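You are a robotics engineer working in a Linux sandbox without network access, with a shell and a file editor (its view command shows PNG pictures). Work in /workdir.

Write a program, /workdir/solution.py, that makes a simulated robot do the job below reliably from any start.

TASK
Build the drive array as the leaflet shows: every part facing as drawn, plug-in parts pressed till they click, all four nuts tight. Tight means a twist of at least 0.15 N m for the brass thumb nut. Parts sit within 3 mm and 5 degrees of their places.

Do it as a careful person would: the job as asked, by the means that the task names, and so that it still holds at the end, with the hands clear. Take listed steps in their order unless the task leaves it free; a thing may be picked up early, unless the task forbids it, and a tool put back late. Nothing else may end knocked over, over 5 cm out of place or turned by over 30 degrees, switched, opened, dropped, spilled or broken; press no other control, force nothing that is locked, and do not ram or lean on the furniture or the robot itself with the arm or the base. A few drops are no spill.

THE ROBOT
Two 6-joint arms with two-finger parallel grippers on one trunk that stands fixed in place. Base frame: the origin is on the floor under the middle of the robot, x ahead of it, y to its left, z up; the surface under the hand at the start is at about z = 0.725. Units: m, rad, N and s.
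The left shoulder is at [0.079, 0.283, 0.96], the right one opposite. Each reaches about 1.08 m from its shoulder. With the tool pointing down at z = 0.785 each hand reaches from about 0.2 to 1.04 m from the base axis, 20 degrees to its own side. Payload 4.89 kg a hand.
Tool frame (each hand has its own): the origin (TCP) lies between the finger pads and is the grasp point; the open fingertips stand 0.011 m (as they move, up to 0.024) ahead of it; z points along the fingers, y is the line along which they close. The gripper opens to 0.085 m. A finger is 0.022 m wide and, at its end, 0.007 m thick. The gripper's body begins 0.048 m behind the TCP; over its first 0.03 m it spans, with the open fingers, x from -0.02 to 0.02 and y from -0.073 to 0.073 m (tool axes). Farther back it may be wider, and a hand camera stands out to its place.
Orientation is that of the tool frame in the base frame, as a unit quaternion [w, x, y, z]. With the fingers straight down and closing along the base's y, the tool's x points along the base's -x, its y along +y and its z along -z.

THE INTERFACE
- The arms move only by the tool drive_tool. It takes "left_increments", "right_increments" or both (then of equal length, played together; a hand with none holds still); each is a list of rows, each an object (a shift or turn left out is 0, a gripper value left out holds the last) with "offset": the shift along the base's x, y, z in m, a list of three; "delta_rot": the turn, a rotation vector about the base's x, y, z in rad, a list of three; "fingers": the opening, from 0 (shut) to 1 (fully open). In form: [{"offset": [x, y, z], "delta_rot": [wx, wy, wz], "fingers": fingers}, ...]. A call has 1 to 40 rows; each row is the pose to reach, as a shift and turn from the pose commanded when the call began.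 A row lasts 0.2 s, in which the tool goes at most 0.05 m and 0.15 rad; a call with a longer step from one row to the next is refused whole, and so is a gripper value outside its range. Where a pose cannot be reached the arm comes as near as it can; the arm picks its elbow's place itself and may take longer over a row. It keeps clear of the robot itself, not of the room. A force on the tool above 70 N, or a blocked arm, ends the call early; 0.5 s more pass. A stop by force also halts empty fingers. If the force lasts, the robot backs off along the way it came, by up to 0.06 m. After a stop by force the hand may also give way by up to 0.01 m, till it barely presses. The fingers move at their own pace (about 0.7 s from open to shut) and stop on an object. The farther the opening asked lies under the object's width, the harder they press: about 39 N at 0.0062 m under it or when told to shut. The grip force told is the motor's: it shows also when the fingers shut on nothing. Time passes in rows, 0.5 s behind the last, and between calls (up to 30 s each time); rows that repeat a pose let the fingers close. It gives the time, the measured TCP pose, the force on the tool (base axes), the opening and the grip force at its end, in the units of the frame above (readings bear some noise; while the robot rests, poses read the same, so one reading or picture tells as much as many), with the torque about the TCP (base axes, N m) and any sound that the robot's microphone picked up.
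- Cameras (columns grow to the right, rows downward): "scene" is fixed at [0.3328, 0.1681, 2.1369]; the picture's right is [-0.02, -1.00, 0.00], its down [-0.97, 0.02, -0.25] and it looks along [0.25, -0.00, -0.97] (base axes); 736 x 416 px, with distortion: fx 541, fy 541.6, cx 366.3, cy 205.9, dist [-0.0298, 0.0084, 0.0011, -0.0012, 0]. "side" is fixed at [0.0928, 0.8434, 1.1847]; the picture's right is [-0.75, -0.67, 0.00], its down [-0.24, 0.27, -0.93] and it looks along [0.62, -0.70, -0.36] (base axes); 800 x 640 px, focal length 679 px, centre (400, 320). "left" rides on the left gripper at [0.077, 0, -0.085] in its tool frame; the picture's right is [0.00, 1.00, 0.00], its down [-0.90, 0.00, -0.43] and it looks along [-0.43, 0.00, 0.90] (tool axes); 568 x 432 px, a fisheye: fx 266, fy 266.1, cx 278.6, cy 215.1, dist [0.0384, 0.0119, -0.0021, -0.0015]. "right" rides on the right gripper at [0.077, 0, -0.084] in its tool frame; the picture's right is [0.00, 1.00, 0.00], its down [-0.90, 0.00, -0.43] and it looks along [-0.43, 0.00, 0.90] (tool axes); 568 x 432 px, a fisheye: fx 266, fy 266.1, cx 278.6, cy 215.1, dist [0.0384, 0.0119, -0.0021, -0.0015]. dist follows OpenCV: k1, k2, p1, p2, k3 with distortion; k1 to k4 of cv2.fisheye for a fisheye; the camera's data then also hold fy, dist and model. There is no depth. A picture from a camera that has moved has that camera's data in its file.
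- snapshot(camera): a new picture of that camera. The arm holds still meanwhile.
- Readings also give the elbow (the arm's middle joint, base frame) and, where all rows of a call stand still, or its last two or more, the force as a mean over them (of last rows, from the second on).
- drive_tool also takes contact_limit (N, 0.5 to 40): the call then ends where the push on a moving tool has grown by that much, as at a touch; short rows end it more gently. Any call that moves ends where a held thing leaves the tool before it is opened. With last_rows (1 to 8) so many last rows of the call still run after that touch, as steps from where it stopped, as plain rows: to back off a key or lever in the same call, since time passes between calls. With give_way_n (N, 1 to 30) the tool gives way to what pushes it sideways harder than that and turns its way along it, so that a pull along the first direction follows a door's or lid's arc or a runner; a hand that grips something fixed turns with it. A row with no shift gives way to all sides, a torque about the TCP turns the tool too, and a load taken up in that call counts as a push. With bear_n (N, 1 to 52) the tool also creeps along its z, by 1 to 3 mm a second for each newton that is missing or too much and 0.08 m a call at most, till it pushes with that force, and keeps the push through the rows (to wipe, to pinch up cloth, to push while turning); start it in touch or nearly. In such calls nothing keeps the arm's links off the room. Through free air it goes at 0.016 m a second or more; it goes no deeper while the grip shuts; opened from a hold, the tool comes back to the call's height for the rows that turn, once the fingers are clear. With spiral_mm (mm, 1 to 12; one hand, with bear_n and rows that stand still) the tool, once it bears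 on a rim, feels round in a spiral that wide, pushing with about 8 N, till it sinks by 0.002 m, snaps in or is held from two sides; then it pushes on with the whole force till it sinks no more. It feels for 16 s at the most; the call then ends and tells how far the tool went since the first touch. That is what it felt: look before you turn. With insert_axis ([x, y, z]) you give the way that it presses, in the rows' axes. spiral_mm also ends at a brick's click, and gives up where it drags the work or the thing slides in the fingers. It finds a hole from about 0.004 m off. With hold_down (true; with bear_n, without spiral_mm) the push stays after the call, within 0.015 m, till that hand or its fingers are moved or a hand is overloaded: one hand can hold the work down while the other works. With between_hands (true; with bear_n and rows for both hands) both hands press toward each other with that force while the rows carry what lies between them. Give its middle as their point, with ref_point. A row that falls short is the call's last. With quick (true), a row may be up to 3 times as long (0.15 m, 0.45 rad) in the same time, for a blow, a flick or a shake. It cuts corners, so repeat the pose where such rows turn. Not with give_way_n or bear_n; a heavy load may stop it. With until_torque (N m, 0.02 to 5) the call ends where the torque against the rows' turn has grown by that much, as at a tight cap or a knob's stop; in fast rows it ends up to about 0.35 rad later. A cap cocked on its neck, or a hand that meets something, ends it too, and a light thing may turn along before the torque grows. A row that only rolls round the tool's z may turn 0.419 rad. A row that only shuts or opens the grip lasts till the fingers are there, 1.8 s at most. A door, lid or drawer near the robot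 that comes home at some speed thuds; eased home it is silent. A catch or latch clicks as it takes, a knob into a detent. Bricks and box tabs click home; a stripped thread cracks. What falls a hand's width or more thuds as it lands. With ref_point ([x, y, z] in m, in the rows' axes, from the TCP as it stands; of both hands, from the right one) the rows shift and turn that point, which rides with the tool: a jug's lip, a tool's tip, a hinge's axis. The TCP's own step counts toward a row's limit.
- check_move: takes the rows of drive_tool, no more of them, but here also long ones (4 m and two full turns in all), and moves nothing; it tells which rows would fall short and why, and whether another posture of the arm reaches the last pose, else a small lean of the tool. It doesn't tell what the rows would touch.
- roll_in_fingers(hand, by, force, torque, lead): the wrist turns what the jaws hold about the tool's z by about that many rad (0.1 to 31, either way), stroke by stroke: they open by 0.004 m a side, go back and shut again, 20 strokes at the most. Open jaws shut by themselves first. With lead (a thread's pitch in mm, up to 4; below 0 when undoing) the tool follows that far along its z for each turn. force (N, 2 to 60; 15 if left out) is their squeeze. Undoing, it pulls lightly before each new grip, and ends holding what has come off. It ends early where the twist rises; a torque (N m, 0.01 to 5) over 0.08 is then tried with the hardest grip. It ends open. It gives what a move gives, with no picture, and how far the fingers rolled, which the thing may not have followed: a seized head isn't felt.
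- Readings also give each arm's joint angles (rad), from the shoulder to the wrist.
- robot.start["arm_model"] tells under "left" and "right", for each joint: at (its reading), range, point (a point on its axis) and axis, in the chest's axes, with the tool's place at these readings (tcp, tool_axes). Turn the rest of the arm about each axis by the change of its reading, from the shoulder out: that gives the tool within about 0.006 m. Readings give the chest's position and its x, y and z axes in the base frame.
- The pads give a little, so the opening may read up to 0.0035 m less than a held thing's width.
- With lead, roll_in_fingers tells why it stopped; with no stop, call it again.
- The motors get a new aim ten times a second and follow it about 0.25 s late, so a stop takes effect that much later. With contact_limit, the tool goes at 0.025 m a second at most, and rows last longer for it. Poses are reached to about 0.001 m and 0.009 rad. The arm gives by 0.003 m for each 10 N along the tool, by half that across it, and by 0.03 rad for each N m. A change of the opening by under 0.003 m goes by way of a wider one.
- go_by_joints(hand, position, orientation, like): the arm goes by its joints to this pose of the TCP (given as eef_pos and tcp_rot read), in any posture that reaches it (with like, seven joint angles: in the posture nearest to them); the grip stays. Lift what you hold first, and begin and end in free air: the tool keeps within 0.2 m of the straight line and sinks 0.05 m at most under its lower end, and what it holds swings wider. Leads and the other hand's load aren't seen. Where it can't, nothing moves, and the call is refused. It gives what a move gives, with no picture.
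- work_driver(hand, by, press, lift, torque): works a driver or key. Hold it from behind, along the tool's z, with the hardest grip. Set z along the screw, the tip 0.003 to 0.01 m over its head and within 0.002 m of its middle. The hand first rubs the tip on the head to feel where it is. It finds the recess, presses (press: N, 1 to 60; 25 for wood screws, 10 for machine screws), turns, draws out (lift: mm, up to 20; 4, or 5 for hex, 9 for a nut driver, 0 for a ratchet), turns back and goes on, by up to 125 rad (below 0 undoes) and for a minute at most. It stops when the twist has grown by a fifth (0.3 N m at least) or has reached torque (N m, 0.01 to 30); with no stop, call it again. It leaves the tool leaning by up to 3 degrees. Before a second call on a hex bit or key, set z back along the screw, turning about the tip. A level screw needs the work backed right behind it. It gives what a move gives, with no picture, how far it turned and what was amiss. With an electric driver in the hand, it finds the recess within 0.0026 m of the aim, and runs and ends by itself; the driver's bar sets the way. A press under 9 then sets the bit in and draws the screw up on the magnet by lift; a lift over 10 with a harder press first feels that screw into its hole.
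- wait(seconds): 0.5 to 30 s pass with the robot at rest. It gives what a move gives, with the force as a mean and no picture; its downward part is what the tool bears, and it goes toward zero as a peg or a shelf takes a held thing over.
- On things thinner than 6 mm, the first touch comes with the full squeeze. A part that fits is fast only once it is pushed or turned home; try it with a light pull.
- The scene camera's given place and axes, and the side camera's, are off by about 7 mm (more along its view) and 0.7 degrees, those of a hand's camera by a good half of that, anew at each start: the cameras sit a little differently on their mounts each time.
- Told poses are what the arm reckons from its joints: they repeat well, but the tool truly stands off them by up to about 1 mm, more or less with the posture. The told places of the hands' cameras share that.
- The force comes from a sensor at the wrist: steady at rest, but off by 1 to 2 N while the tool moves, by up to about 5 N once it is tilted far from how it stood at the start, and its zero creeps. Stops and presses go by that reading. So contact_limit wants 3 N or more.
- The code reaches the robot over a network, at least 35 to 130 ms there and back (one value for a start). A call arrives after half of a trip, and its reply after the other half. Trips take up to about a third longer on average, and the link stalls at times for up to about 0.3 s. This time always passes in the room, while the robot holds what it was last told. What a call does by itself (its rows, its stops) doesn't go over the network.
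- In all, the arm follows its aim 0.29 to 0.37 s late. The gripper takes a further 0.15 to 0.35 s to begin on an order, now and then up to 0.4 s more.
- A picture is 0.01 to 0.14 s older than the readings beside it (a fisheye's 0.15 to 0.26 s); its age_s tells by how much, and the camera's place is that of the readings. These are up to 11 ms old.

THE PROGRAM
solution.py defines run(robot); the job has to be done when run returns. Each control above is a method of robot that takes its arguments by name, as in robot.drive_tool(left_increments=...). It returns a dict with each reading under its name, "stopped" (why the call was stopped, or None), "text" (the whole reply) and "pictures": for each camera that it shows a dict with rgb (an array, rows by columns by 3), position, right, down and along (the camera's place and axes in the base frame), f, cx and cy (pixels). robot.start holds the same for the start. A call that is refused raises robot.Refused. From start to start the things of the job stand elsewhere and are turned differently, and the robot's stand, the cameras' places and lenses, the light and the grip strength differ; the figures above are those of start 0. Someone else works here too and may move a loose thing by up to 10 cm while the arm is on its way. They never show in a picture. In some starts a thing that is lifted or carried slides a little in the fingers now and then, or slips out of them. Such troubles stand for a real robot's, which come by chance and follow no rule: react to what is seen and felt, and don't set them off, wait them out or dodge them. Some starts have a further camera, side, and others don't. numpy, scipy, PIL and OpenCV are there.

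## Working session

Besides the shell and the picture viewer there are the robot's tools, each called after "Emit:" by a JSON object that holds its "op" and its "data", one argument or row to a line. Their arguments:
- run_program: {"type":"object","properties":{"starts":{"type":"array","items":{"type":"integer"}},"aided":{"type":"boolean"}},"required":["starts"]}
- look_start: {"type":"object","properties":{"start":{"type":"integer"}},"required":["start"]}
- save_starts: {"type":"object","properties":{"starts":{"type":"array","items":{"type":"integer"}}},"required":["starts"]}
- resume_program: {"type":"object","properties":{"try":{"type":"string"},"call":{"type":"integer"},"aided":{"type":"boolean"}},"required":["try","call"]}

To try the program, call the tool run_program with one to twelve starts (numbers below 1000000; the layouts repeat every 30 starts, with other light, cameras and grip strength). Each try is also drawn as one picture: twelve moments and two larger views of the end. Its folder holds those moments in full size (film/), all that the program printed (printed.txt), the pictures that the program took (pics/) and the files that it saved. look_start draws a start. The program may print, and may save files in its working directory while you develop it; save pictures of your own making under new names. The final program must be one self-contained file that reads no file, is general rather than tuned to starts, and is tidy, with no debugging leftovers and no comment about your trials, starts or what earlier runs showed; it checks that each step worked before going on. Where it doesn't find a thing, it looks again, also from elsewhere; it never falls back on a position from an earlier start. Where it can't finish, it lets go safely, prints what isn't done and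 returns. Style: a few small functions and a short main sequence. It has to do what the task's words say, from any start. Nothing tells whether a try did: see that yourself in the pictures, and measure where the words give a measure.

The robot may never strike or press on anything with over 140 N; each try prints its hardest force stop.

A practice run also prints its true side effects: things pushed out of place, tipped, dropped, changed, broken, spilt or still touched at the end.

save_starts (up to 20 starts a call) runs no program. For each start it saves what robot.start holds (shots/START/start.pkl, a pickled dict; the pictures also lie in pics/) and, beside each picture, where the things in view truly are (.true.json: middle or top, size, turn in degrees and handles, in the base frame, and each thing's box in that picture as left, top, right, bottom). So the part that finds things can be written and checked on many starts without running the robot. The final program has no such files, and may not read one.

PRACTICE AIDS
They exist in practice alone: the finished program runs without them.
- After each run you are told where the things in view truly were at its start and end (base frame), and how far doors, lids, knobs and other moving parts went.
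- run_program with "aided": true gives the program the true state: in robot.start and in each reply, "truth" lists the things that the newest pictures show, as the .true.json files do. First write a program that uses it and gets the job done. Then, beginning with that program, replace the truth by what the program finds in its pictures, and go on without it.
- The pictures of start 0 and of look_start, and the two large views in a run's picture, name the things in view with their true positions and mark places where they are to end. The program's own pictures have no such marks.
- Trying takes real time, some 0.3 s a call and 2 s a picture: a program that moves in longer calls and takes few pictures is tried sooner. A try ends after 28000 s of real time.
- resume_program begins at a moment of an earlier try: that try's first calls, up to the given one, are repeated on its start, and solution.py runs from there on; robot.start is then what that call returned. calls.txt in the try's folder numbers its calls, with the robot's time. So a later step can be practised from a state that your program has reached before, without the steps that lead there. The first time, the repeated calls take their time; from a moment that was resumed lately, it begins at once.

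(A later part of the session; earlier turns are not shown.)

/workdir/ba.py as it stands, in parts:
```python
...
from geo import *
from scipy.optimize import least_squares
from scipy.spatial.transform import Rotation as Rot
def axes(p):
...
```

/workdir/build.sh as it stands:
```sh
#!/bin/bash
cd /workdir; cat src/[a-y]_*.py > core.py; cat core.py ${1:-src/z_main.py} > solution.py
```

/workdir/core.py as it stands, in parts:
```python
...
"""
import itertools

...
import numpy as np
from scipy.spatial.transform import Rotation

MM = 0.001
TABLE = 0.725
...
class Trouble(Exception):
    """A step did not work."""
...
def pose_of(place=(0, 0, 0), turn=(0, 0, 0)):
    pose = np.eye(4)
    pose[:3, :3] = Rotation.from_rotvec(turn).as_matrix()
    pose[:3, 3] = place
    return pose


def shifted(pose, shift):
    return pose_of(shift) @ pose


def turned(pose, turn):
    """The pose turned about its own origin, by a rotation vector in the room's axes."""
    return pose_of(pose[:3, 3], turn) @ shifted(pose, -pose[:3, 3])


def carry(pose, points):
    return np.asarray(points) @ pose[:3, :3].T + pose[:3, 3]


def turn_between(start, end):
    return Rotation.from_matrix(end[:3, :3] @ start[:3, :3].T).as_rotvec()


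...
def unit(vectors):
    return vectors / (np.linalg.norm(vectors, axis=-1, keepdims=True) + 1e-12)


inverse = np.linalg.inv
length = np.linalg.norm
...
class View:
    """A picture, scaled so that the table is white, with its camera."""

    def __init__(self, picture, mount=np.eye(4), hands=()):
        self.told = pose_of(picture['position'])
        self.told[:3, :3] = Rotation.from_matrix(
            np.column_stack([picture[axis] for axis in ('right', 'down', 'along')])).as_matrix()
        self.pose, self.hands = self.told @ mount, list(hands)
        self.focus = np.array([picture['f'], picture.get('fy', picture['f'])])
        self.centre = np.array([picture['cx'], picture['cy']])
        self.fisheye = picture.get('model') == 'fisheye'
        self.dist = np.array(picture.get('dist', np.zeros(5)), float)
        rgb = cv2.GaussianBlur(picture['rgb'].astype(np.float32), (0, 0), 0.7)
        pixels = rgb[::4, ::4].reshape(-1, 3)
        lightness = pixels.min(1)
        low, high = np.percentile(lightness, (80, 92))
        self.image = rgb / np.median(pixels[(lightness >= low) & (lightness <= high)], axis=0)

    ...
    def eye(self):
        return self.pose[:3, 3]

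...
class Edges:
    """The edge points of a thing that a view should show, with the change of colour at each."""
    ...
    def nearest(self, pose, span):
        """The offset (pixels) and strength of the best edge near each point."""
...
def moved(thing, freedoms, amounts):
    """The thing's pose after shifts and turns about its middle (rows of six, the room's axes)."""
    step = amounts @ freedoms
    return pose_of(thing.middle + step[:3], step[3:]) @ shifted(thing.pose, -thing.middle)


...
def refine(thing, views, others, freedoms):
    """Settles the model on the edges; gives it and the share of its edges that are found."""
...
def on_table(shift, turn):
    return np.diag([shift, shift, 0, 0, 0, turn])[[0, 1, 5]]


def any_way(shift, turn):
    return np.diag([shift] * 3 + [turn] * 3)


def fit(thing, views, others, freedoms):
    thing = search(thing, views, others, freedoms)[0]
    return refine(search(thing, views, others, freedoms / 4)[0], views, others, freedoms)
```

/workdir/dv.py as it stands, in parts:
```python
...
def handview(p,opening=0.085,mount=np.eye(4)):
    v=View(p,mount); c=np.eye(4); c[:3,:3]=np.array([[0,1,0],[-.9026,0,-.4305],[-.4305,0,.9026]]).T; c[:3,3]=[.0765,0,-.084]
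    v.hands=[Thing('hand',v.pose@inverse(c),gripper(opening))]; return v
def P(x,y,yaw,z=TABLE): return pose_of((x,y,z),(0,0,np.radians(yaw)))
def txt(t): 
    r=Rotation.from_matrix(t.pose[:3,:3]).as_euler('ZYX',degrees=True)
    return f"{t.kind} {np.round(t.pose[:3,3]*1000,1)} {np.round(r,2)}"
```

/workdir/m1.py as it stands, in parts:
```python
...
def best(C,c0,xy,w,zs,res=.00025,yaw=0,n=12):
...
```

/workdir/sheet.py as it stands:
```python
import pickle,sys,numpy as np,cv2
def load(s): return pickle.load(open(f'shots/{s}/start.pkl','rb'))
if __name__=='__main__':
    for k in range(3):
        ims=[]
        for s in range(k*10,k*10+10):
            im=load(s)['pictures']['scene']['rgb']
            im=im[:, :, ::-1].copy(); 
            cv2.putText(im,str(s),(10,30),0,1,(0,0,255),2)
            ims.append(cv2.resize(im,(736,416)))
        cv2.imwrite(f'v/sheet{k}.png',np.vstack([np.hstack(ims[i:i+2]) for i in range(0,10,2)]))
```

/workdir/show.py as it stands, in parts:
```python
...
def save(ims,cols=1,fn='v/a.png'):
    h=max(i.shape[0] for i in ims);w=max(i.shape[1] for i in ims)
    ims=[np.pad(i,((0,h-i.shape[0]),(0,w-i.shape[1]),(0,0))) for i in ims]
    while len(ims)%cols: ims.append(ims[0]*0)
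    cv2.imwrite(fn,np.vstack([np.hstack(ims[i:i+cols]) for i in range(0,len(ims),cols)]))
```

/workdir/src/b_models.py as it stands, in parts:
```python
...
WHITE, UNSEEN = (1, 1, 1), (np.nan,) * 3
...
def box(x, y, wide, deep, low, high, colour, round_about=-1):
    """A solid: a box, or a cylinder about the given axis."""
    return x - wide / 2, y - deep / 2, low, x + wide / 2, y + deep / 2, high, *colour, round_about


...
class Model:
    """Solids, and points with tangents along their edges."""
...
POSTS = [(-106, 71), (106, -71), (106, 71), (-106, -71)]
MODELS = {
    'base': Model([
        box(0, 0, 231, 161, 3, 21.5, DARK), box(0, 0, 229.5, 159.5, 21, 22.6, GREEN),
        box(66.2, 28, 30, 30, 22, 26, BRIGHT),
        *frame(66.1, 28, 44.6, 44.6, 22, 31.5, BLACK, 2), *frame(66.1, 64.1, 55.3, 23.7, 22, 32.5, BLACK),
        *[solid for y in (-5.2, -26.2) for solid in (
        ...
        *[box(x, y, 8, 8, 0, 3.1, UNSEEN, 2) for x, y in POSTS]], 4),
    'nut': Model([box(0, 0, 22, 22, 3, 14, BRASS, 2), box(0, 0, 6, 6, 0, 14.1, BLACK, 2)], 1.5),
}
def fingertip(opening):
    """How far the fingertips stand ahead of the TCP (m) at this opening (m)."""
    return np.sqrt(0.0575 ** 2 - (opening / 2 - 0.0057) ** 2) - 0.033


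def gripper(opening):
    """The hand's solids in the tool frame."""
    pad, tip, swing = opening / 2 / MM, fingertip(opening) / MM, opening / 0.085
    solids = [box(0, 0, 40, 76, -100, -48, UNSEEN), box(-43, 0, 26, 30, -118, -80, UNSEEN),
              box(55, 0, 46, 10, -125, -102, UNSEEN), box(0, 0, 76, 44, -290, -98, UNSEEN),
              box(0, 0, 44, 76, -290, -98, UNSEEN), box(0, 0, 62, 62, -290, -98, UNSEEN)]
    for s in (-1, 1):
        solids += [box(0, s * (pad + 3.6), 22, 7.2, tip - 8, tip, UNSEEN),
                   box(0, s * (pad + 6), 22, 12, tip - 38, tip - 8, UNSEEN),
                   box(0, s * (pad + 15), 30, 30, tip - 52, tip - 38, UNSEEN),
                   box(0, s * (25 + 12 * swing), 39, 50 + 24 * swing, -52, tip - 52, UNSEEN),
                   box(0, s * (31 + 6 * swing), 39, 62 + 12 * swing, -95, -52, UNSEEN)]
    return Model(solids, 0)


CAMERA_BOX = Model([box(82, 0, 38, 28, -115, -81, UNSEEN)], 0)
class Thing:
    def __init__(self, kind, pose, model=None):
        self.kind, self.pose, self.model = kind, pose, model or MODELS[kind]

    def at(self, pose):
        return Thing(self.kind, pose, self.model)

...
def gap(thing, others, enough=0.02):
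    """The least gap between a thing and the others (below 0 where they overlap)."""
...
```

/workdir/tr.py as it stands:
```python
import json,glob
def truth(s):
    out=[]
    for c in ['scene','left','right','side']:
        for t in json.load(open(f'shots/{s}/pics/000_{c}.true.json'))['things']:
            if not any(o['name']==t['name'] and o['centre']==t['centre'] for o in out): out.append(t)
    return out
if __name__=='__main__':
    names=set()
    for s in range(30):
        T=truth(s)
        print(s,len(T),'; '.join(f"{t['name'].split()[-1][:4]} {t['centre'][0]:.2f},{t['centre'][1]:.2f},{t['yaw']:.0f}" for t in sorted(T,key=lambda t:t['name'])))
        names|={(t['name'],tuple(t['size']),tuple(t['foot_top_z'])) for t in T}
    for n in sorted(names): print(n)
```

View /workdir/start0/pics/000_side.png

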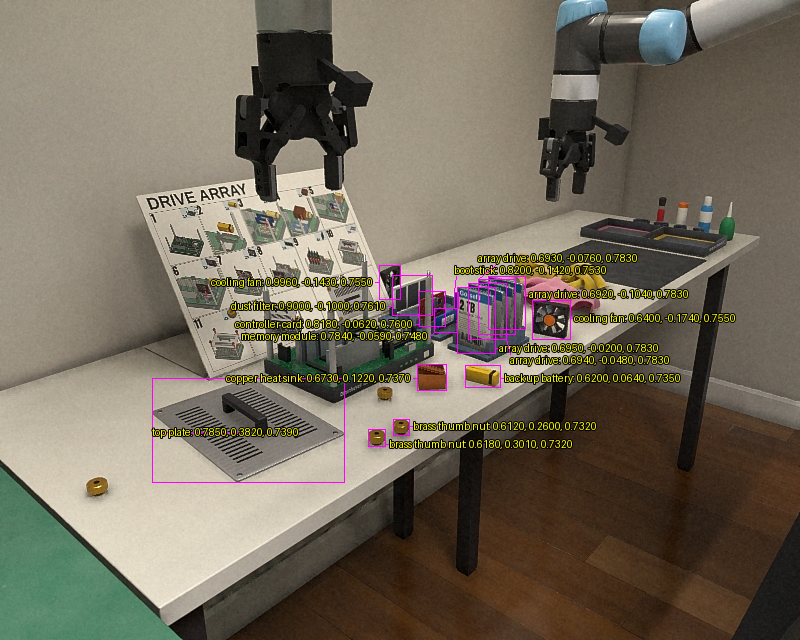

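```bash
cd /workdir; python -c "
from tr import truth
import collections
print(collections.Counter((t['name'],t['foot_top_z'][0]) for s in range(30) for t in truth(s)))
from sheet import load
for s in range(30):
    d=load(s); p=d['pictures']['scene']; print(s,d['chest position'],d['arm_model']['left']['point'][0],p['position'].round(2),p['along'].round(2),round(p['f']),p['rgb'].shape,'side' in d['pictures'],d['left_eef_pos'],d['right_eef_pos'])
"
cat > v1.py <<'E'
from dv import *
D=pickle.load(open('runs/005_start9/pics.pkl','rb'))
print(list(D))
show.save([show.gam(D[k]['rgb'][::-1,::-1,::-1]) for k in ['t0','t1','t4','t10','t13','t9']],3)
E
python v1.py
```

```text
Counter({('array drive', 0.733): 120, ('memory module', 0.733): 60, ('brass thumb nut', 0.725): 60, ('cooling fan', 0.725): 58, ('dust filter', 0.733): 30, ('top plate', 0.725): 30, ('backup battery', 0.725): 30, ('copper heat sink', 0.725): 30, ('boot stick', 0.733): 30, ('controller card', 0.733): 30, ('cooling fan', 0.733): 2})
0 [-0.0001, 0.0001, 0.9601] [0.06, 0.42, 0.0] [0.33 0.17 2.14] [ 0.25 -0.   -0.97] 541 (416, 736, 3) True [0.659, 0.3673, 1.0573] [0.6567, -0.2224, 0.9738]
1 [0.0, 0.0, 0.9601] [0.06, 0.42, 0.0] [0.48 0.18 1.86] [ 0.2  -0.11 -0.97] 519 (416, 736, 3) True [0.5728, 0.2813, 1.0017] [0.5327, -0.173, 0.9825]
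2 [-0.0001, -0.0001, 0.96] [0.06, 0.42, 0.0] [ 0.39 -0.04  1.76] [ 0.3   0.03 -0.95] 492 (416, 736, 3) True [0.592, 0.2444, 1.0068] [0.6606, -0.3462, 1.0059]
3 [0.0001, 0.0, 0.9601] [0.06, 0.42, 0.0] [ 0.5  -0.09  1.74] [ 0.18  0.18 -0.97] 390 (416, 736, 3) True [0.6549, 0.3275, 1.0677] [0.5227, -0.2001, 1.0745]
4 [-0.0001, 0.0, 0.9599] [0.06, 0.42, 0.0] [ 0.59 -0.06  1.81] [ 0.05 -0.4  -0.92] 461 (416, 736, 3) True [0.5598, -0.0257, 1.0365] [0.4139, -0.4409, 1.0166]
5 [-0.0, 0.0003, 0.9601] [0.06, 0.42, 0.0] [0.53 0.23 1.86] [ 0.31 -0.13 -0.94] 541 (416, 736, 3) True [0.5322, 0.1771, 1.061] [0.5708, -0.2902, 1.033]
6 [0.0001, -0.0, 0.96] [0.06, 0.42, 0.0] [0.45 0.13 1.78] [ 0.31 -0.06 -0.95] 506 (416, 736, 3) True [0.6745, 0.2707, 0.9765] [0.6049, -0.2786, 1.05]
7 [0.0001, 0.0001, 0.96] [0.06, 0.42, 0.0] [0.33 0.07 1.78] [ 0.35  0.01 -0.94] 422 (416, 736, 3) True [0.6746, 0.2634, 1.0527] [0.7213, -0.3009, 0.9819]
8 [0.0002, 0.0, 0.9601] [0.06, 0.42, 0.0] [0.48 0.18 1.8 ] [ 0.22 -0.05 -0.97] 534 (416, 736, 3) True [0.6771, 0.3518, 1.0266] [0.5412, -0.1475, 1.0812]
9 [0.0001, 0.0001, 0.9599] [0.06, 0.42, 0.0] [0.52 0.16 1.77] [ 0.31 -0.16 -0.94] 408 (416, 736, 3) True [0.5332, 0.175, 1.0541] [0.6202, -0.2719, 1.0339]
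10 [0.0001, 0.0001, 0.9601] [0.06, 0.42, 0.0] [ 0.43 -0.12  1.79] [ 0.25  0.04 -0.97] 406 (416, 736, 3) True [0.6675, 0.2714, 1.0314] [0.5936, -0.3213, 1.0717]
11 [0.0001, 0.0001, 0.96] [0.06, 0.42, 0.0] [0.39 0.19 1.73] [ 0.28 -0.04 -0.96] 463 (416, 736, 3) True [0.6052, 0.465, 1.0032] [0.5543, -0.08, 1.0029]
12 [0.0002, -0.0001, 0.9599] [0.06, 0.42, 0.0] [0.32 0.08 1.8 ] [ 0.34  0.04 -0.94] 520 (416, 736, 3) True [0.7201, 0.3363, 0.9915] [0.5132, -0.2256, 1.043]
13 [0.0001, -0.0002, 0.9601] [0.06, 0.42, 0.0] [ 0.49 -0.07  1.81] [ 0.19  0.07 -0.98] 427 (416, 736, 3) True [0.686, 0.2826, 0.9888] [0.6369, -0.2568, 1.0439]
14 [0.0001, -0.0001, 0.96] [0.06, 0.42, 0.0] [ 0.87 -0.    1.83] [-0.17  0.03 -0.99] 452 (416, 736, 3) True [0.6145, 0.3013, 1.0144] [0.5862, -0.3318, 1.0564]
15 [0.0, -0.0001, 0.9601] [0.06, 0.42, 0.0] [ 0.52 -0.08  1.73] [ 0.16  0.28 -0.95] 441 (416, 736, 3) True [0.5492, 0.4324, 1.0661] [0.5596, -0.0279, 0.9846]
16 [0.0001, 0.0, 0.96] [0.06, 0.42, 0.0] [ 0.53 -0.17  1.77] [ 0.22  0.16 -0.96] 417 (416, 736, 3) True [0.5471, 0.1228, 1.0787] [0.5183, -0.2133, 1.0774]
17 [-0.0001, 0.0002, 0.9599] [0.06, 0.42, 0.0] [0.9  0.15 1.85] [-0.19  0.02 -0.98] 541 (416, 736, 3) True [0.5797, 0.2836, 1.0113] [0.6677, -0.2887, 0.9762]
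18 [0.0001, 0.0001, 0.9601] [0.06, 0.42, 0.0] [0.74 0.01 1.84] [-0.04  0.06 -1.  ] 451 (416, 736, 3) True [0.5977, 0.2196, 0.9899] [0.6786, -0.3783, 1.0734]
19 [-0.0001, -0.0, 0.96] [0.06, 0.42, 0.0] [0.58 0.04 1.78] [ 0.23 -0.07 -0.97] 541 (416, 736, 3) True [0.6009, 0.1739, 1.0008] [0.511, -0.2291, 1.053]
20 [0.0, -0.0002, 0.96] [0.06, 0.42, 0.0] [0.3  0.01 2.11] [ 0.3   0.1  -0.95] 541 (416, 736, 3) True [0.7113, 0.3426, 0.9995] [0.5676, -0.2756, 1.0513]
21 [0.0002, -0.0, 0.9601] [0.06, 0.42, 0.0] [0.35 0.11 1.81] [ 0.34 -0.02 -0.94] 486 (416, 736, 3) True [0.7004, 0.3621, 1.0168] [0.5147, -0.221, 1.0802]
22 [-0.0, -0.0, 0.9601] [0.06, 0.42, 0.0] [ 0.94 -0.06  1.84] [-0.23  0.04 -0.97] 478 (416, 736, 3) True [0.5494, 0.1095, 0.9996] [0.6388, -0.4178, 1.0359]
23 [-0.0002, -0.0001, 0.9599] [0.06, 0.42, 0.0] [0.45 0.04 1.77] [ 0.26  0.04 -0.96] 446 (416, 736, 3) True [0.666, 0.3703, 1.0587] [0.6315, -0.239, 1.0429]
24 [-0.0001, 0.0001, 0.9601] [0.06, 0.42, 0.0] [ 0.48 -0.03  1.74] [ 0.28  0.21 -0.94] 492 (416, 736, 3) True [0.5432, 0.3411, 1.0134] [0.5503, -0.1072, 1.0585]
25 [0.0, 0.0001, 0.9602] [0.06, 0.42, 0.0] [0.36 0.1  1.81] [ 0.27 -0.03 -0.96] 478 (416, 736, 3) True [0.6829, 0.3534, 1.0718] [0.6368, -0.1919, 1.0227]
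26 [-0.0, -0.0001, 0.9599] [0.06, 0.42, 0.0] [ 0.5  -0.18  1.76] [ 0.19  0.29 -0.94] 464 (416, 736, 3) True [0.5236, 0.3274, 1.046] [0.5521, -0.0956, 1.006]
27 [-0.0001, -0.0, 0.9599] [0.06, 0.42, 0.0] [0.6  0.19 1.82] [ 0.09 -0.14 -0.99] 434 (416, 736, 3) True [0.5429, 0.1415, 1.0267] [0.5049, -0.2448, 1.0693]
28 [0.0001, -0.0001, 0.9602] [0.06, 0.42, 0.0] [0.54 0.03 1.81] [ 0.22  0.02 -0.98] 473 (416, 736, 3) True [0.569, 0.1945, 1.013] [0.6574, -0.224, 0.9805]
29 [-0.0001, 0.0, 0.9599] [0.06, 0.42, 0.0] [ 0.31 -0.18  2.14] [ 0.27  0.09 -0.96] 541 (416, 736, 3) True [0.6494, 0.1655, 1.0392] [0.5911, -0.4058, 1.017]
['t0', 't1', 't2', 't3', 't4', 't5', 't6', 't7', 't8', 't9', 't10', 't11', 't12', 't13', 't14', 'k0', 'k1', 'k2', 'k3', 'k4', 'k5', 'k6', 'k7', 'k8', 'fan0', 'fan1', 'fan2', 'bat0', 'bat1', 'bat2', 'pl0', 'pl1', 'pl2', 'pl3', 'pl4', 'pl5', 'hs0', 'hs1', 'g1', 'g0.5', 'g0.2', 'g0', 'gside', 'gback']
```

View /workdir/v/a.png

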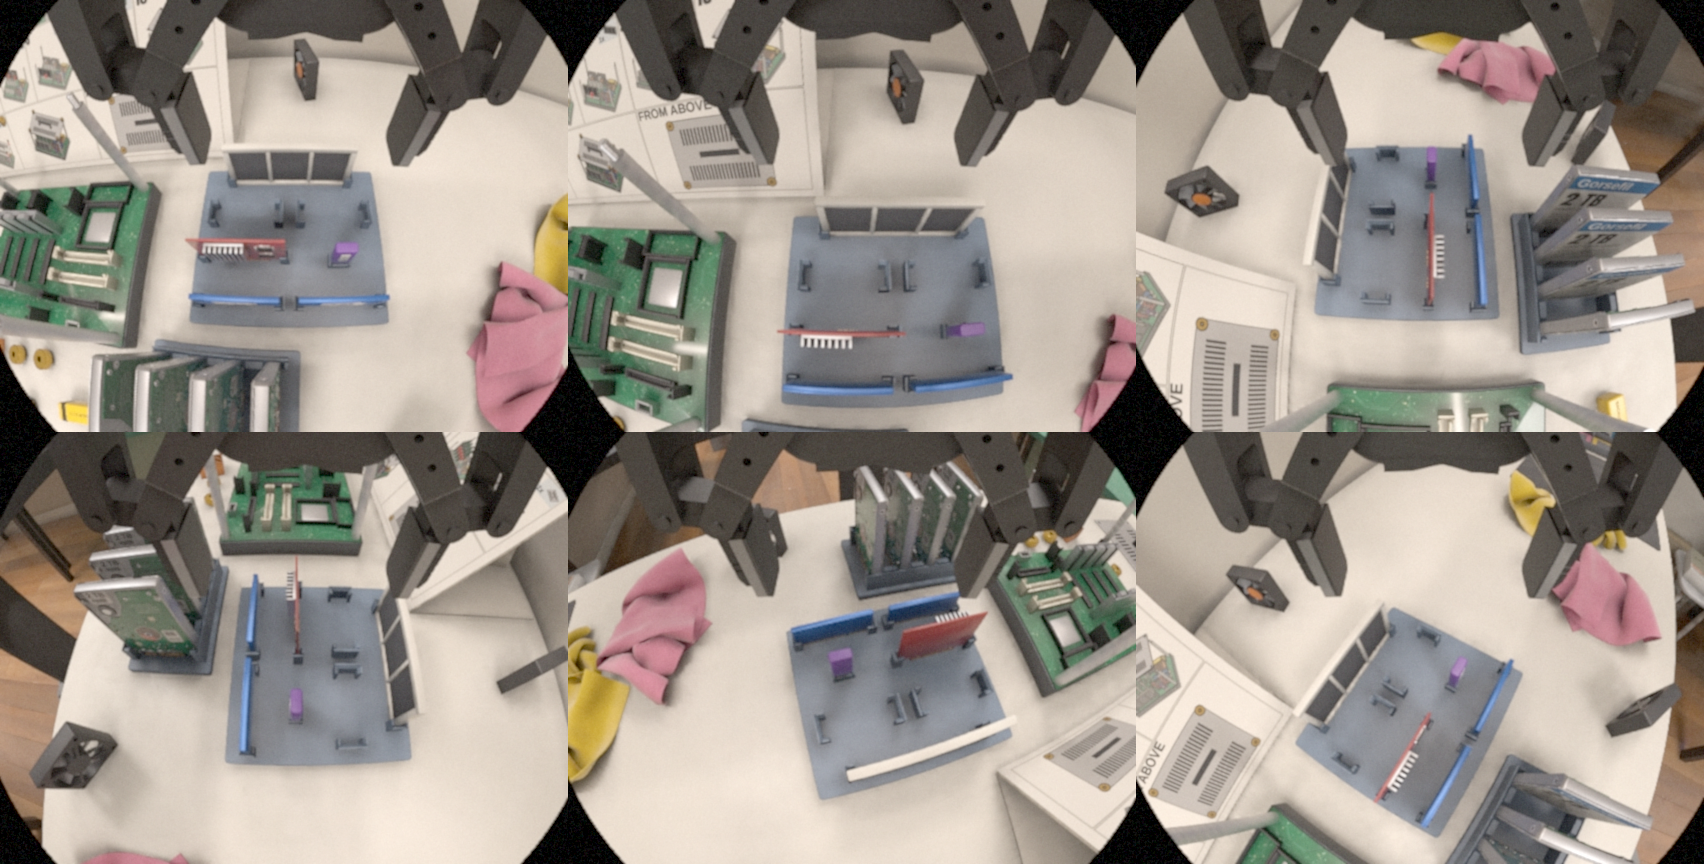

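```bash
cd /workdir; cat > src/d_arm.py <<'E'

# ---------------------------------------------------------------- the arms

UPPER_ARM, FOREARM, WRIST_LINK, WRIST_OFFSET, HAND_LENGTH = 0.425, 0.392, 0.1, 0.134, 0.242
WIDE_OPEN, ROLL_LIMIT = 0.085, 2.9


def pointing_down(place, yaw):
    """The tool's pose with the fingers straight down; at yaw 0 the camera is on the robot's side."""
    return pose_of(place, yaw * Z) @ pose_of(turn=np.pi * Y)


def rod(start, end, width):
    """A square rod between two points, to keep clear of."""
    turn = Rotation.align_vectors([end - start], [Z])[0].as_rotvec()
    solid = box(0, 0, width, width, -width / 2, length(end - start) / MM + width / 2, UNSEEN)
    return Thing('arm', pose_of(start, turn), Model([solid], 0))


class Arm:
    """One arm: where it reaches, and how it is driven."""

    def __init__(self, robot, side):
        self.robot, self.side, self.inward = robot, side, -1 if side == 'left' else 1
        self.root = np.add(robot.start['chest position'], robot.start['arm_model'][side]['point'][0])
        self.mount, self.held, self.heard = None, None, ''
        self.read(robot.start)

    def read(self, reply):
        w, *xyz = reply[self.side + '_tcp_rot']
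        self.pose = pose_of(reply[self.side + '_eef_pos'], Rotation.from_quat([*xyz, w]).as_rotvec())
        self.opening = reply[self.side + '_opening']
        self.force = np.array(reply[self.side + '_wrist_force'])

    def call(self, control, **arguments):
        reply = getattr(self.robot, control)(**arguments)
        self.read(reply)
        return reply

    def wrist(self, pose):
        """The wrist's middle, the axis of the joint there, and the elbow's axis."""
        middle = pose[:3, 3] - HAND_LENGTH * pose[:3, 2]
        x, y, _ = middle - self.root
        pan = np.arctan2(y, x) - self.inward * np.arcsin(min(WRIST_OFFSET / np.hypot(x, y), 1))
        across = np.array([-np.sin(pan), np.cos(pan), 0])
        return middle, unit(np.cross(pose[:3, 2], across)), across

    def slack(self, pose):
        """How much farther the arm could stretch at this pose."""
        middle, axis, across = self.wrist(pose)
        end = middle - WRIST_LINK * axis - self.inward * WRIST_OFFSET * across
        return UPPER_ARM + FOREARM - length(end - self.root)

    def roll(self, pose):
        """The angle of the last joint, about the tool's z."""
        axis = self.wrist(pose)[1]
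        return np.arctan2(axis @ pose[:3, 1], -axis @ pose[:3, 0])

    def reaches(self, pose, slack=0.006):
        return slack <= self.slack(pose) < 0.55 and abs(self.roll(pose)) < ROLL_LIMIT

    def within_reach(self, pose):
        """The pose, drawn towards the shoulder as far as it has to be."""
        while (missing := 0.008 - self.slack(pose)) > 0:
            inwards = unit((self.root - self.wrist(pose)[0]) * (1, 1, 0))
            pose = shifted(pose, (missing + MM) * inwards)
        return pose

    def body(self, pose, opening):
        """The hand, its camera and the wrist's links at this pose."""
        middle, axis, across = self.wrist(pose)
        knee = middle - WRIST_LINK * axis
        return [Thing('hand', pose, gripper(round(opening, 3))), Thing('camera', pose, CAMERA_BOX),
                rod(middle, knee, 84), rod(knee, knee - self.inward * WRIST_OFFSET * across, 84)]

    def line(self, start, end, step=0.04):
        """Poses along a straight line; the wrist rolls the way round that its limits allow."""
        normal = np.cross(start[:3, 2], end[:3, 2])
        swing = unit(normal) * np.arctan2(length(normal), start[:3, 2] @ end[:3, 2])
        twist = turn_between(turned(start, swing), end) @ end[:3, 2]
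        twist += 2 * np.pi * round((self.roll(end) - self.roll(start) - twist) / (2 * np.pi))
        shift = end[:3, 3] - start[:3, 3]
        count = int(max(length(shift) / step, (length(swing) + abs(twist)) / 0.13)) + 1
        return [shifted(turned(start, t * swing), t * shift) @ pose_of(turn=t * twist * Z)
                for t in np.arange(1, count + 1) / count]

    def drive(self, poses, opening=None, **options):
        """Follows the poses; gives why it was stopped, if it was."""
        for first in range(0, len(poses), 22):
            rows = [{'offset': (pose - self.pose)[:3, 3].tolist(),
                     'delta_rot': turn_between(self.pose, pose).tolist()}
                    for pose in poses[first:first + 22]]
            if opening is not None:
                rows[0]['fingers'] = min(opening / WIDE_OPEN, 1)
            reply = self.call('drive_tool', **{self.side + '_increments': rows}, **options)
            self.heard += reply['text']
            if reply['stopped']:
                return reply['stopped']

    def move(self, goal, opening=None, step=0.04, **options):
        """Goes straight to a pose. A short last row makes the arm land exactly."""
        poses = self.line(self.pose, goal, step)
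        back = (self.pose - goal)[:3, 3]
        if length(back) / len(poses) > 8 * MM:
            poses.insert(-1, shifted(goal, 4 * MM * unit(back)))
        return self.drive(poses, opening, **options)

    def open_to(self, opening):
        self.drive([self.pose], opening)

    def view(self):
        picture = self.robot.snapshot(camera=self.side)['pictures'][self.side]
        return View(picture, self.mount, self.body(self.pose, self.opening)[:1])
E
python - <<'E'
import re
s=open('/workdir/src/b_models.py').read()
s=s.replace("def gripper(opening):","@functools.cache\ndef gripper(opening):")
open('/workdir/src/b_models.py','w').write(s)
s=open('/workdir/src/a_head.py').read()
s=s.replace("import itertools","import functools\nimport itertools").replace("from scipy.spatial.transform import Rotation","from scipy.optimize import least_squares\nfrom scipy.spatial.transform import Rotation")
open('/workdir/src/a_head.py','w').write(s)
s=open('/workdir/src/c_vision.py').read()
s=s.replace("def __init__(self, picture, mount=np.eye(4), hands=()):","def __init__(self, picture, mount=None, hands=()):").replace("self.pose, self.hands = self.told @ mount, list(hands)","self.pose, self.hands = self.told if mount is None else self.told @ mount, list(hands)")
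s+='''

def calibrate(views, thing, others):
    """Finds the camera's error on its mount, and the thing's pose, from views from several sides."""
    marks = []
    for view in views:
        seen = fit(thing, [view], others, on_table(0.016, 0.05))[0]
        seen, share = refine(seen, [view], others, any_way(0.005, 0.02))
        if share > 0.45:
            edges = Edges(view, seen, others)
            offsets, strengths = edges.nearest(seen.pose, 3)
            marks.append((edges, edges.offsets(seen.pose) + offsets, strengths))
    if len(marks) < 3:
        raise Trouble(f'the {thing.kind} is not seen well enough')

    def misses(amounts):
        pose = moved(thing, on_table(1, 1), amounts[6:])
        for view in views:
            view.pose = view.told @ pose_of(amounts[:3], amounts[3:6])
        return np.concatenate([amounts[:6] / 0.005, *[
            (edges.offsets(pose) - found) * strengths for edges, found, strengths in marks]])

    amounts = least_squares(misses, np.zeros(9), x_scale=0.01).x
    amounts = least_squares(misses, amounts, x_scale=0.01, loss='cauchy', f_scale=0.5).x
    return pose_of(amounts[:3], amounts[3:6]), thing.at(moved(thing, on_table(1, 1), amounts[6:]))
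'''
open('/workdir/src/c_vision.py','w').write(s)
E
cat src/[a-y]_*.py > core.py
cat > t3.py <<'E'
from dv import *
import time
from sheet import load
class R: pass
for s in (0,4):
    r=R(); r.start=load(s)
    for side in ('left','right'):
        a=Arm(r,side); q=r.start[side+'_joint angles']
        print(side,a.slack(a.pose),0.817-np.sqrt(.425**2+.392**2+2*.425*.392*np.cos(q[3])),a.roll(a.pose),q[6])
p=a.pose; g=a.line(p,pointing_down((.7,0,.9),2.9)); print(len(g),[round(a.roll(x),2) for x in g], np.abs(g[-1]-pointing_down((.7,0,.9),2.9)).max())
g=a.line(g[-1],pointing_down((.7,0,.9),-2.3)); print(len(g),[round(a.roll(x),2) for x in g])
D=pickle.load(open('runs/004_start24/pics.pkl','rb')); print(list(D))
ks=[k for k in D if k.startswith('b')]
for k in D: print(k,D[k]['position'].round(3),D[k]['along'].round(2))
E
python t3.py
```

```text
left 0.22408479188010022 0.22437274920919414 0.13878600252783693 -0.138
right 0.24274707353630853 0.24234981334858052 0.10677753477805023 0.106
left 0.1760168760294396 0.17628989740930512 -0.5267048197689812 0.525
right 0.44157789623208565 0.4412666740502559 -0.44777788194211265 -0.447
23 [np.float64(-0.51), np.float64(-0.57), np.float64(-0.63), np.float64(-0.7), np.float64(-0.78), np.float64(-0.85), np.float64(-0.93), np.float64(-1.01), np.float64(-1.1), np.float64(-1.19), np.float64(-1.28), np.float64(-1.37), np.float64(-1.46), np.float64(-1.56), np.float64(-1.66), np.float64(-1.76), np.float64(-1.86), np.float64(-1.96), np.float64(-2.07), np.float64(-2.17), np.float64(-2.28), np.float64(-2.39), np.float64(-2.5)] 8.562644060746021e-13
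41 [np.float64(-2.37), np.float64(-2.24), np.float64(-2.11), np.float64(-1.99), np.float64(-1.86), np.float64(-1.73), np.float64(-1.61), np.float64(-1.48), np.float64(-1.35), np.float64(-1.23), np.float64(-1.1), np.float64(-0.97), np.float64(-0.85), np.float64(-0.72), np.float64(-0.59), np.float64(-0.47), np.float64(-0.34), np.float64(-0.21), np.float64(-0.09), np.float64(0.04), np.float64(0.17), np.float64(0.29), np.float64(0.42), np.float64(0.55), np.float64(0.68), np.float64(0.8), np.float64(0.93), np.float64(1.06), np.float64(1.18), np.float64(1.31), np.float64(1.44), np.float64(1.56), np.float64(1.69), np.float64(1.82), np.float64(1.94), np.float64(2.07), np.float64(2.2), np.float64(2.32), np.float64(2.45), np.float64(2.58), np.float64(2.7)]
['b0', 'b1', 'b2', 'b3', 'b4', 'b5', 'b6', 'b7', 'b8', 'b9', 'b10', 'b11', 'b12', 'b13', 'b14', 'b15', 'b16', 'b17', 'b18', 'b19', 'b20', 'b21', 'b22', 'b23', 'b24', 'f0.75', 's0.75', 'f0.5', 's0.5', 'f0.25', 's0.25', 'f0.12', 's0.12', 'f0', 's0', 'after']
b0 [0.705 0.254 0.988] [ 0.43 -0.   -0.9 ]
b1 [0.765 0.315 0.988] [ 0.43  0.   -0.9 ]
b2 [0.764 0.194 0.988] [ 0.43  0.   -0.9 ]
b3 [0.824 0.194 0.989] [ 0.43 -0.   -0.9 ]
b4 [0.824 0.315 0.988] [ 0.43 -0.   -0.9 ]
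b5 [0.756 0.308 0.988] [ 0.31 -0.3  -0.9 ]
b6 [0.812 0.37  0.989] [-0.01 -0.43 -0.9 ]
b7 [0.771 0.291 0.989] [-0.   -0.43 -0.9 ]
b8 [0.851 0.292 0.988] [ 0.   -0.43 -0.9 ]
b9 [0.811 0.212 0.987] [-0.   -0.44 -0.9 ]
b10 [0.883 0.281 0.989] [-0.4  -0.15 -0.9 ]
b11 [0.833 0.22  0.988] [-0.41 -0.14 -0.9 ]
b12 [0.833 0.341 0.989] [-0.41 -0.15 -0.9 ]
b13 [0.773 0.27  0.988] [ 0.21 -0.37 -0.9 ]
b14 [0.756 0.2   0.989] [ 0.3  0.3 -0.9]
b15 [0.812 0.138 0.989] [-0.01  0.43 -0.9 ]
b16 [0.771 0.207 0.988] [-0.    0.43 -0.9 ]
b17 [0.852 0.208 0.988] [-0.01  0.43 -0.9 ]
b18 [0.81  0.298 0.988] [ 0.    0.43 -0.9 ]
b19 [0.884 0.178 0.988] [-0.41  0.15 -0.9 ]
b20 [0.803 0.228 0.989] [-0.4   0.14 -0.9 ]
b21 [0.772 0.188 1.034] [ 0.22  0.37 -0.9 ]
b22 [0.604 0.254 1.003] [ 0.43 -0.   -0.9 ]
b23 [0.576 0.195 0.904] [ 0.77  0.   -0.64]
b24 [0.576 0.315 0.902] [ 0.77 -0.   -0.64]
f0.75 [0.674 0.451 1.033] [ 0.43 -0.   -0.9 ]
s0.75 [ 0.345 -0.564  1.147] [ 0.43  0.85 -0.3 ]
f0.5 [0.673 0.45  1.033] [ 0.43 -0.   -0.9 ]
s0.5 [ 0.345 -0.564  1.147] [ 0.43  0.85 -0.3 ]
f0.25 [0.673 0.45  1.033] [ 0.43 -0.   -0.9 ]
s0.25 [ 0.345 -0.564  1.147] [ 0.43  0.85 -0.3 ]
f0.12 [0.672 0.451 1.033] [ 0.43  0.   -0.9 ]
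s0.12 [ 0.345 -0.564  1.147] [ 0.43  0.85 -0.3 ]
f0 [0.674 0.451 1.033] [ 0.43 -0.   -0.9 ]
s0 [ 0.345 -0.564  1.147] [ 0.43  0.85 -0.3 ]
after [0.765 0.254 0.988] [ 0.43 -0.   -0.9 ]
```

```bash
cd /workdir; cat > t3.py <<'E'
from dv import *
import time
D=pickle.load(open('runs/004_start24/pics.pkl','rb'))
for ks in ([f'b{i}' for i in range(25)],['b0','b6','b10','b15'],['b1','b7','b11','b16'],['b2','b8','b12','b17'],['b4','b9','b19','b18'],['b0','b5','b14']):
    V=[handview(D[k]) for k in ks]; t=time.time()
    m,b=calibrate(V,Thing('base',P(.815,.250,-91)),[])
    print(len(ks),(m[:3,3]*1000).round(2),np.degrees(Rotation.from_matrix(m[:3,:3]).as_rotvec()).round(2),txt(b),round(time.time()-t,1))
E
python t3.py
```

```text
25 [  0.67  -2.18 -10.71] [-0.01  0.21  0.19] base [814.8 249.  725. ] [-90.07   0.     0.  ] 24.5
4 [  3.16  -1.69 -10.47] [ 0.11 -0.29  1.52] base [814.6 248.9 725. ] [-91.56   0.     0.  ] 3.8
4 [  0.99  -2.31 -10.52] [ 0.17  0.22 -0.24] base [815.  249.2 725. ] [-89.66   0.     0.  ] 3.8
4 [  1.04  -0.25 -10.6 ] [ 0.28  0.28 -0.12] base [815.3 248.3 725. ] [-89.83   0.     0.  ] 3.8
4 [  0.89  -2.59 -10.68] [-0.06  0.19 -0.02] base [814.8 249.3 725. ] [-89.89   0.     0.  ] 3.2
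3 [  0.26  -2.45 -10.47] [-0.02  0.38  0.03] base [814.7 249.2 725. ] [-89.85   0.     0.  ] 2.7
```

```bash
cd /workdir; python - <<'E'
s=open('/workdir/src/c_vision.py').read()
s=s.replace("amounts[:6] / 0.005, *[","amounts[:6] / 0.002, *[")
open('/workdir/src/c_vision.py','w').write(s)
s=open('/workdir/src/b_models.py').read()
s=s.replace("""        self.kind, self.pose, self.model = kind, pose, model or MODELS[kind]
""","""        self.kind, self.pose, self.model = kind, pose, model or MODELS[kind]
        self.carrier = None
""")
s=s.replace("""    'nut': Model(""","""    'leaflet': Model([box(0, 0, 420, 300, -3, 0, UNSEEN)], 0),
    'table': Model([box(0, 0, 4000, 4000, -50, 0, WHITE)], 0),
    'nut': Model(""")
open('/workdir/src/b_models.py','w').write(s)
E
cat > src/f_plan.py <<'E'

# ---------------------------------------------------------------- planning grips and ways

# Where each part's underside ends up in the kit (mm), in the order of the leaflet's steps.
SEATS = [('battery', 66.1, 64.1, 22.6), ('memory module', 64, -5.2, 22.6),
         ('memory module', 64, -26.2, 22.6), ('heat sink', 66.1, 28, 26),
         ('boot stick', 64, -69.6, 22.6), ('controller card', 64, -47.3, 22.6),
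         ('fan', -65, 50, 22.6), ('fan', 3, 50, 22.6), ('dust filter', -38.2, -66.1, 22.6),
         *[('drive', x, -12, 22.6) for x in (-82, -54, -26, 2)], ('top plate', 0, 0, 138),
         *[('nut', x, y, 141) for x, y in POSTS]]

# How a part may be gripped: the turn of the fingers (degrees from closing along its y),
# the width and the height of the fingertips (mm), and where along it (mm).
GRIPS = {
    'battery': [(0, 18, 11.5, (0, -8, 8))],
    'memory module': [(0, 4, 18, (0, -10, 10))],
    'heat sink': [(90, 40, 13, (0, -6, 6)), (0, 40, 13, (0, -6, 6))],
    'boot stick': [(0, 8, 27, (0,)), (90, 17, 27, (0,))],
    'controller card': [(0, 1.6, 42, (20,))],
    'fan': [(0, 15, 46, (0, -10, 10)), (90, 60, 40, (0,))],
    'dust filter': [(0, 6, 41, (0, -18, 18, -30, 30))],
    'drive': [(90, 9.5, 78, (0,))],
    'top plate': [(0, 12, 14, (0,))],
    'nut': [(turn, 22, 4, (0,)) for turn in range(0, 180, 30)],
    'base': [(0, 9, 52, (-12, -40, -68))],
}
TILTS = (0, 0.2, -0.2, 0.4, -0.4, 0.6, -0.6, 0.8, -0.8)
CARRY_HEIGHT = TABLE + 0.175


class Grip:
    """The tool's pose in a part's frame, with the fingers tilted about the line they close on."""

    def __init__(self, turn, width, height, along, tilt, flip):
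        self.width, self.cost = width * MM, abs(tilt) + abs(along) / 100
        self.pose = (pose_of(turn=np.radians(turn) * Z) @ pointing_down((along * MM, 0, height * MM), flip)
                     @ pose_of(turn=tilt * Y) @ pose_of(-fingertip(self.width) * Z))


def grips_of(kind):
    return sorted((Grip(turn, width, height, along, tilt, flip)
                   for turn, width, height, places in GRIPS[kind] for along in places
                   for tilt in TILTS for flip in (0, np.pi)), key=lambda grip: grip.cost)


def room_for(arm, pose, width, obstacles, rise):
    """How wide the fingers can open around a grip, and their clearance; None if it won't do."""
    if pose[2, 2] > -0.6 or not all(arm.reaches(shifted(pose, up * Z)) for up in (0, rise)):
        return None
    for spare, wanted in ((0.016, 0.004), (0.011, 0.002), (0.007, 0.001)):
        opening = min(width + spare, WIDE_OPEN)
        clearance = min(gap(piece, obstacles) for up in (0, 0.02, 0.045, 0.075)
                        for piece in arm.body(shifted(pose, up * Z), opening))
        if clearance > wanted:
            return opening, clearance


def lowest(things):
    return min((carry(thing.pose, thing.model.middles)[:, 2]
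                - thing.model.halves @ abs(thing.pose[2, :3])).min() for thing in things)
E
cat > exp1.py <<'E'

import pickle, time
PICS = {}
def P(x,y,yaw,z=TABLE): return pose_of((x,y,z),(0,0,np.radians(yaw)))
def txt(p): return f"{np.round(p[:3,3]*1000,1)} {np.round(Rotation.from_matrix(p[:3,:3]).as_euler('ZYX',degrees=True),2)}"
NAMES={'backup battery':'battery','copper heat sink':'heat sink','cooling fan':'fan','array drive':'drive','brass thumb nut':'nut'}
def from_truth(t):
    kind=NAMES.get(t['name'],t['name']); p=P(*t['centre'][:2],t['yaw'],t['foot_top_z'][0])
    if kind=='controller card': p=p@pose_of((0,0.0037,0))
    return Thing(kind,p)
class Spy:
    def __init__(s,r): s.r=r; s.start=r.start; s.Refused=r.Refused; s.n=0; s.last=None
    def __getattr__(s,k):
        def f(**a):
            s.n+=1; r=getattr(s.r,k)(**a)
            if k=='snapshot': s.pic=dict(r['pictures'][a['camera']])
            else: s.last=r
            return r
        return f
def look(arm,name,things):
    v=arm.view(); PICS[name]=dict(arm.robot.pic,mount=arm.mount,tool=arm.pose,opening=arm.opening,things=[(t.kind,t.pose) for t in things]); return v
def say(arm,label):
    r=arm.robot.last; extra=[l for l in r['text'].split('\n') if not l.startswith(('left','right','chest','time_s'))]
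    print(f"  #{arm.robot.n} {label}: {txt(arm.pose)} F{arm.force} T{r[arm.side+'_torque']} open {arm.opening} grip {r[arm.side+'_grasp_force']} stopped={r['stopped']} {extra}")
def travel(arm,goal,opening=None,held=None):
    def high(p):
        body=arm.body(p,arm.opening)+([held[0].at(p@inverse(held[1]))] if held else [])
        return arm.within_reach(shifted(p,max(0,TABLE+0.16-lowest(body))*Z))
    a,b=high(arm.pose),high(goal)
    arm.drive(arm.line(arm.pose,a)+arm.line(a,b),opening)
    arm.move(goal)
def park(arm): travel(arm,pointing_down((0.42,-arm.inward*0.42,1.05),0),0.085)
def run(robot):
    try: go(Spy(robot))
    finally: pickle.dump(PICS,open('pics.pkl','wb'))
def go(robot):
    arms=[Arm(robot,s) for s in ('left','right')]
    things=[from_truth(t) for t in robot.start['truth']]
    base=Thing('base',P(.803,.045,-90))
    for a in arms: park(a)
    for a in arms:
        views=[]
        for k,(dx,dy,yaw) in enumerate([(-.06,.06,0),(0,.07,90),(0.02,0,180),(0,-.07,-90),(-.06,-.06,0)]):
            p=a.within_reach(pointing_down(base.pose[:3,3]+(dx,dy,.19),np.radians(yaw)))
            if not a.reaches(p): p=turned(p,Z*0.3*np.sign(a.roll(p)))
            travel(a,p,0.085); print('miss',txt(inverse(p)@a.pose)); views.append(look(a,f'cal{a.side}{k}',[base]))
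        a.mount,b=calibrate(views,base,things); base.pose=b.pose; print(a.side,txt(a.mount),txt(b.pose))
        # touch
        spot=np.array([.66,.32 if a.side=='left' else -.35,.76])
        if a.side=='left': spot=np.array([.72,.13,.76])
        travel(a,pointing_down(spot,0),0.0); say(a,'over table')
        a.move(shifted(a.pose,-.02*Z),step=.001,contact_limit=3); say(a,'table touch')
        a.call('wait',seconds=0.5); say(a,'rest')
        park(a)
    things.append(base)
    sh=[Thing('table',pose_of((0,0,TABLE)))]
    last=None
    for n,(kind,*at) in enumerate(SEATS):
        cands=[t for t in things if t.kind==kind and t.carrier is None]
        if not cands: continue
        seat=pose_of(np.array(at)*MM); best=None
        for part in cands:
            obst=[t for t in things if t is not part]+sh
            seats=[seat]+([turned(seat,np.pi*Z)] if kind in('heat sink','top plate') else [])+([turned(seat,a*Z) for a in (1.57,3.14,-1.57)] if kind=='nut' else [])
            for g in grips_of(kind):
                if best and g.cost>best[0]: break
                for a in arms:
                    r1=room_for(a,part.pose@g.pose,g.width,obst,0.04)
                    for s in seats if r1 else []:
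                        r2=room_for(a,base.pose@s@g.pose,g.width,obst,0.04 if kind in('nut','top plate') else 0.13)
                        if r2:
                            c=g.cost+(a is not last)*0.05-min(r1[1],r2[1],0.005)*10+0.05
                            if not best or c<best[0]: best=c,part,g,a,s,r1,r2
        if not best: print('NO PLAN',kind); continue
        c,part,g,a,seat,r1,r2=best
        print('=====',n,kind,a.side,round(g.cost,2),txt(g.pose),r1,r2,'call',robot.n)
        if last is not None and last is not a: park(last)
        last=a; others=[t for t in things if t is not part]
        travel(a,a.within_reach(shifted(part.pose@g.pose,.09*Z)),max(r1[0],.06)); v1=look(a,f'{n}pick1',things)
        a.move(shifted(part.pose@g.pose,.04*Z)); v2=look(a,f'{n}pick2',things)
        f,share=fit(part,[v1,v2],others,on_table(.005,.06)); print('  truth',txt(part.pose),'seen',txt(f.pose),round(share,2))
        a.open_to(r1[0]); a.move(part.pose@g.pose,contact_limit=5); say(a,'down')
        a.open_to(0); say(a,'shut'); hold=inverse(part.pose)@a.pose
        look(a,f'{n}grip',things)
        a.move(shifted(a.pose,.04*Z),step=.01); say(a,'lifted')
        if a.opening<0.001: print('lost'); continue
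        hold=g.pose.copy()
        travel(a,a.within_reach(shifted(base.pose@seat@hold,(.04 if kind in('nut','top plate') else .13)*Z)),held=(part,hold))
        part.pose=a.pose@inverse(hold); v1=look(a,f'{n}seat1',things)
        b,share=fit(base,[v1],[t for t in things if t is not base],on_table(.006,.03)); print('  base',txt(b.pose),round(share,2)); 
        if share>.4: base.pose=b.pose
        top={'battery':10,'memory module':20,'heat sink':6,'boot stick':13,'controller card':28,'fan':29,'dust filter':29,'drive':45,'top plate':12,'nut':9}[kind]
        a.move(shifted(base.pose@seat@hold,(top+8)*MM*Z)); part.pose=a.pose@inverse(hold); v2=look(a,f'{n}seat2',things)
        b,share=fit(base,[v2],[t for t in things if t is not base],on_table(.004,.02)); print('  base',txt(b.pose),round(share,2))
        if share>.4: base.pose=b.pose
        f,share=refine(part,[v2],others,any_way(.003,.03)); print('  in hand',txt(inverse(part.pose)@f.pose),round(share,2))
        goal=base.pose@seat@hold
        a.move(shifted(goal,(top+4)*MM*Z)); say(a,'over')
        def depth(label):
            say(a,label); print('      rel',txt(inverse(base.pose@seat)@a.pose@inverse(hold)))
        a.move(shifted(goal,-.006*Z),step=.003,contact_limit=4); depth('touch')
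        if kind=='nut':
            look(a,f'{n}on',things)
            for i in range(3):
                a.call('roll_in_fingers',hand=a.side,by=31,torque=0.2,lead=1.0); depth('rolled')
                if 'twist' in a.robot.last['text']: break
        else:
            for lim in (8,8,8):
                a.move(shifted(a.pose,-.008*Z),step=.001,contact_limit=lim); depth('press')
                if a.force[2]>28: break
            a.move(shifted(a.pose,a.force[2]*.0003*Z)); depth('eased')
        a.open_to(r2[0]); a.move(shifted(a.pose,.045*Z),step=.01)
        part.pose=base.pose@seat; part.carrier=base
        a.open_to(0.085); v=look(a,f'{n}done',things)
        f,share=refine(part,[v],others,any_way(.003,.03)); print('  seated',txt(inverse(part.pose)@f.pose),round(share,2))
    park(last)
E
./build.sh exp1.py; python -c "import solution"
```

```text
(no output)
```

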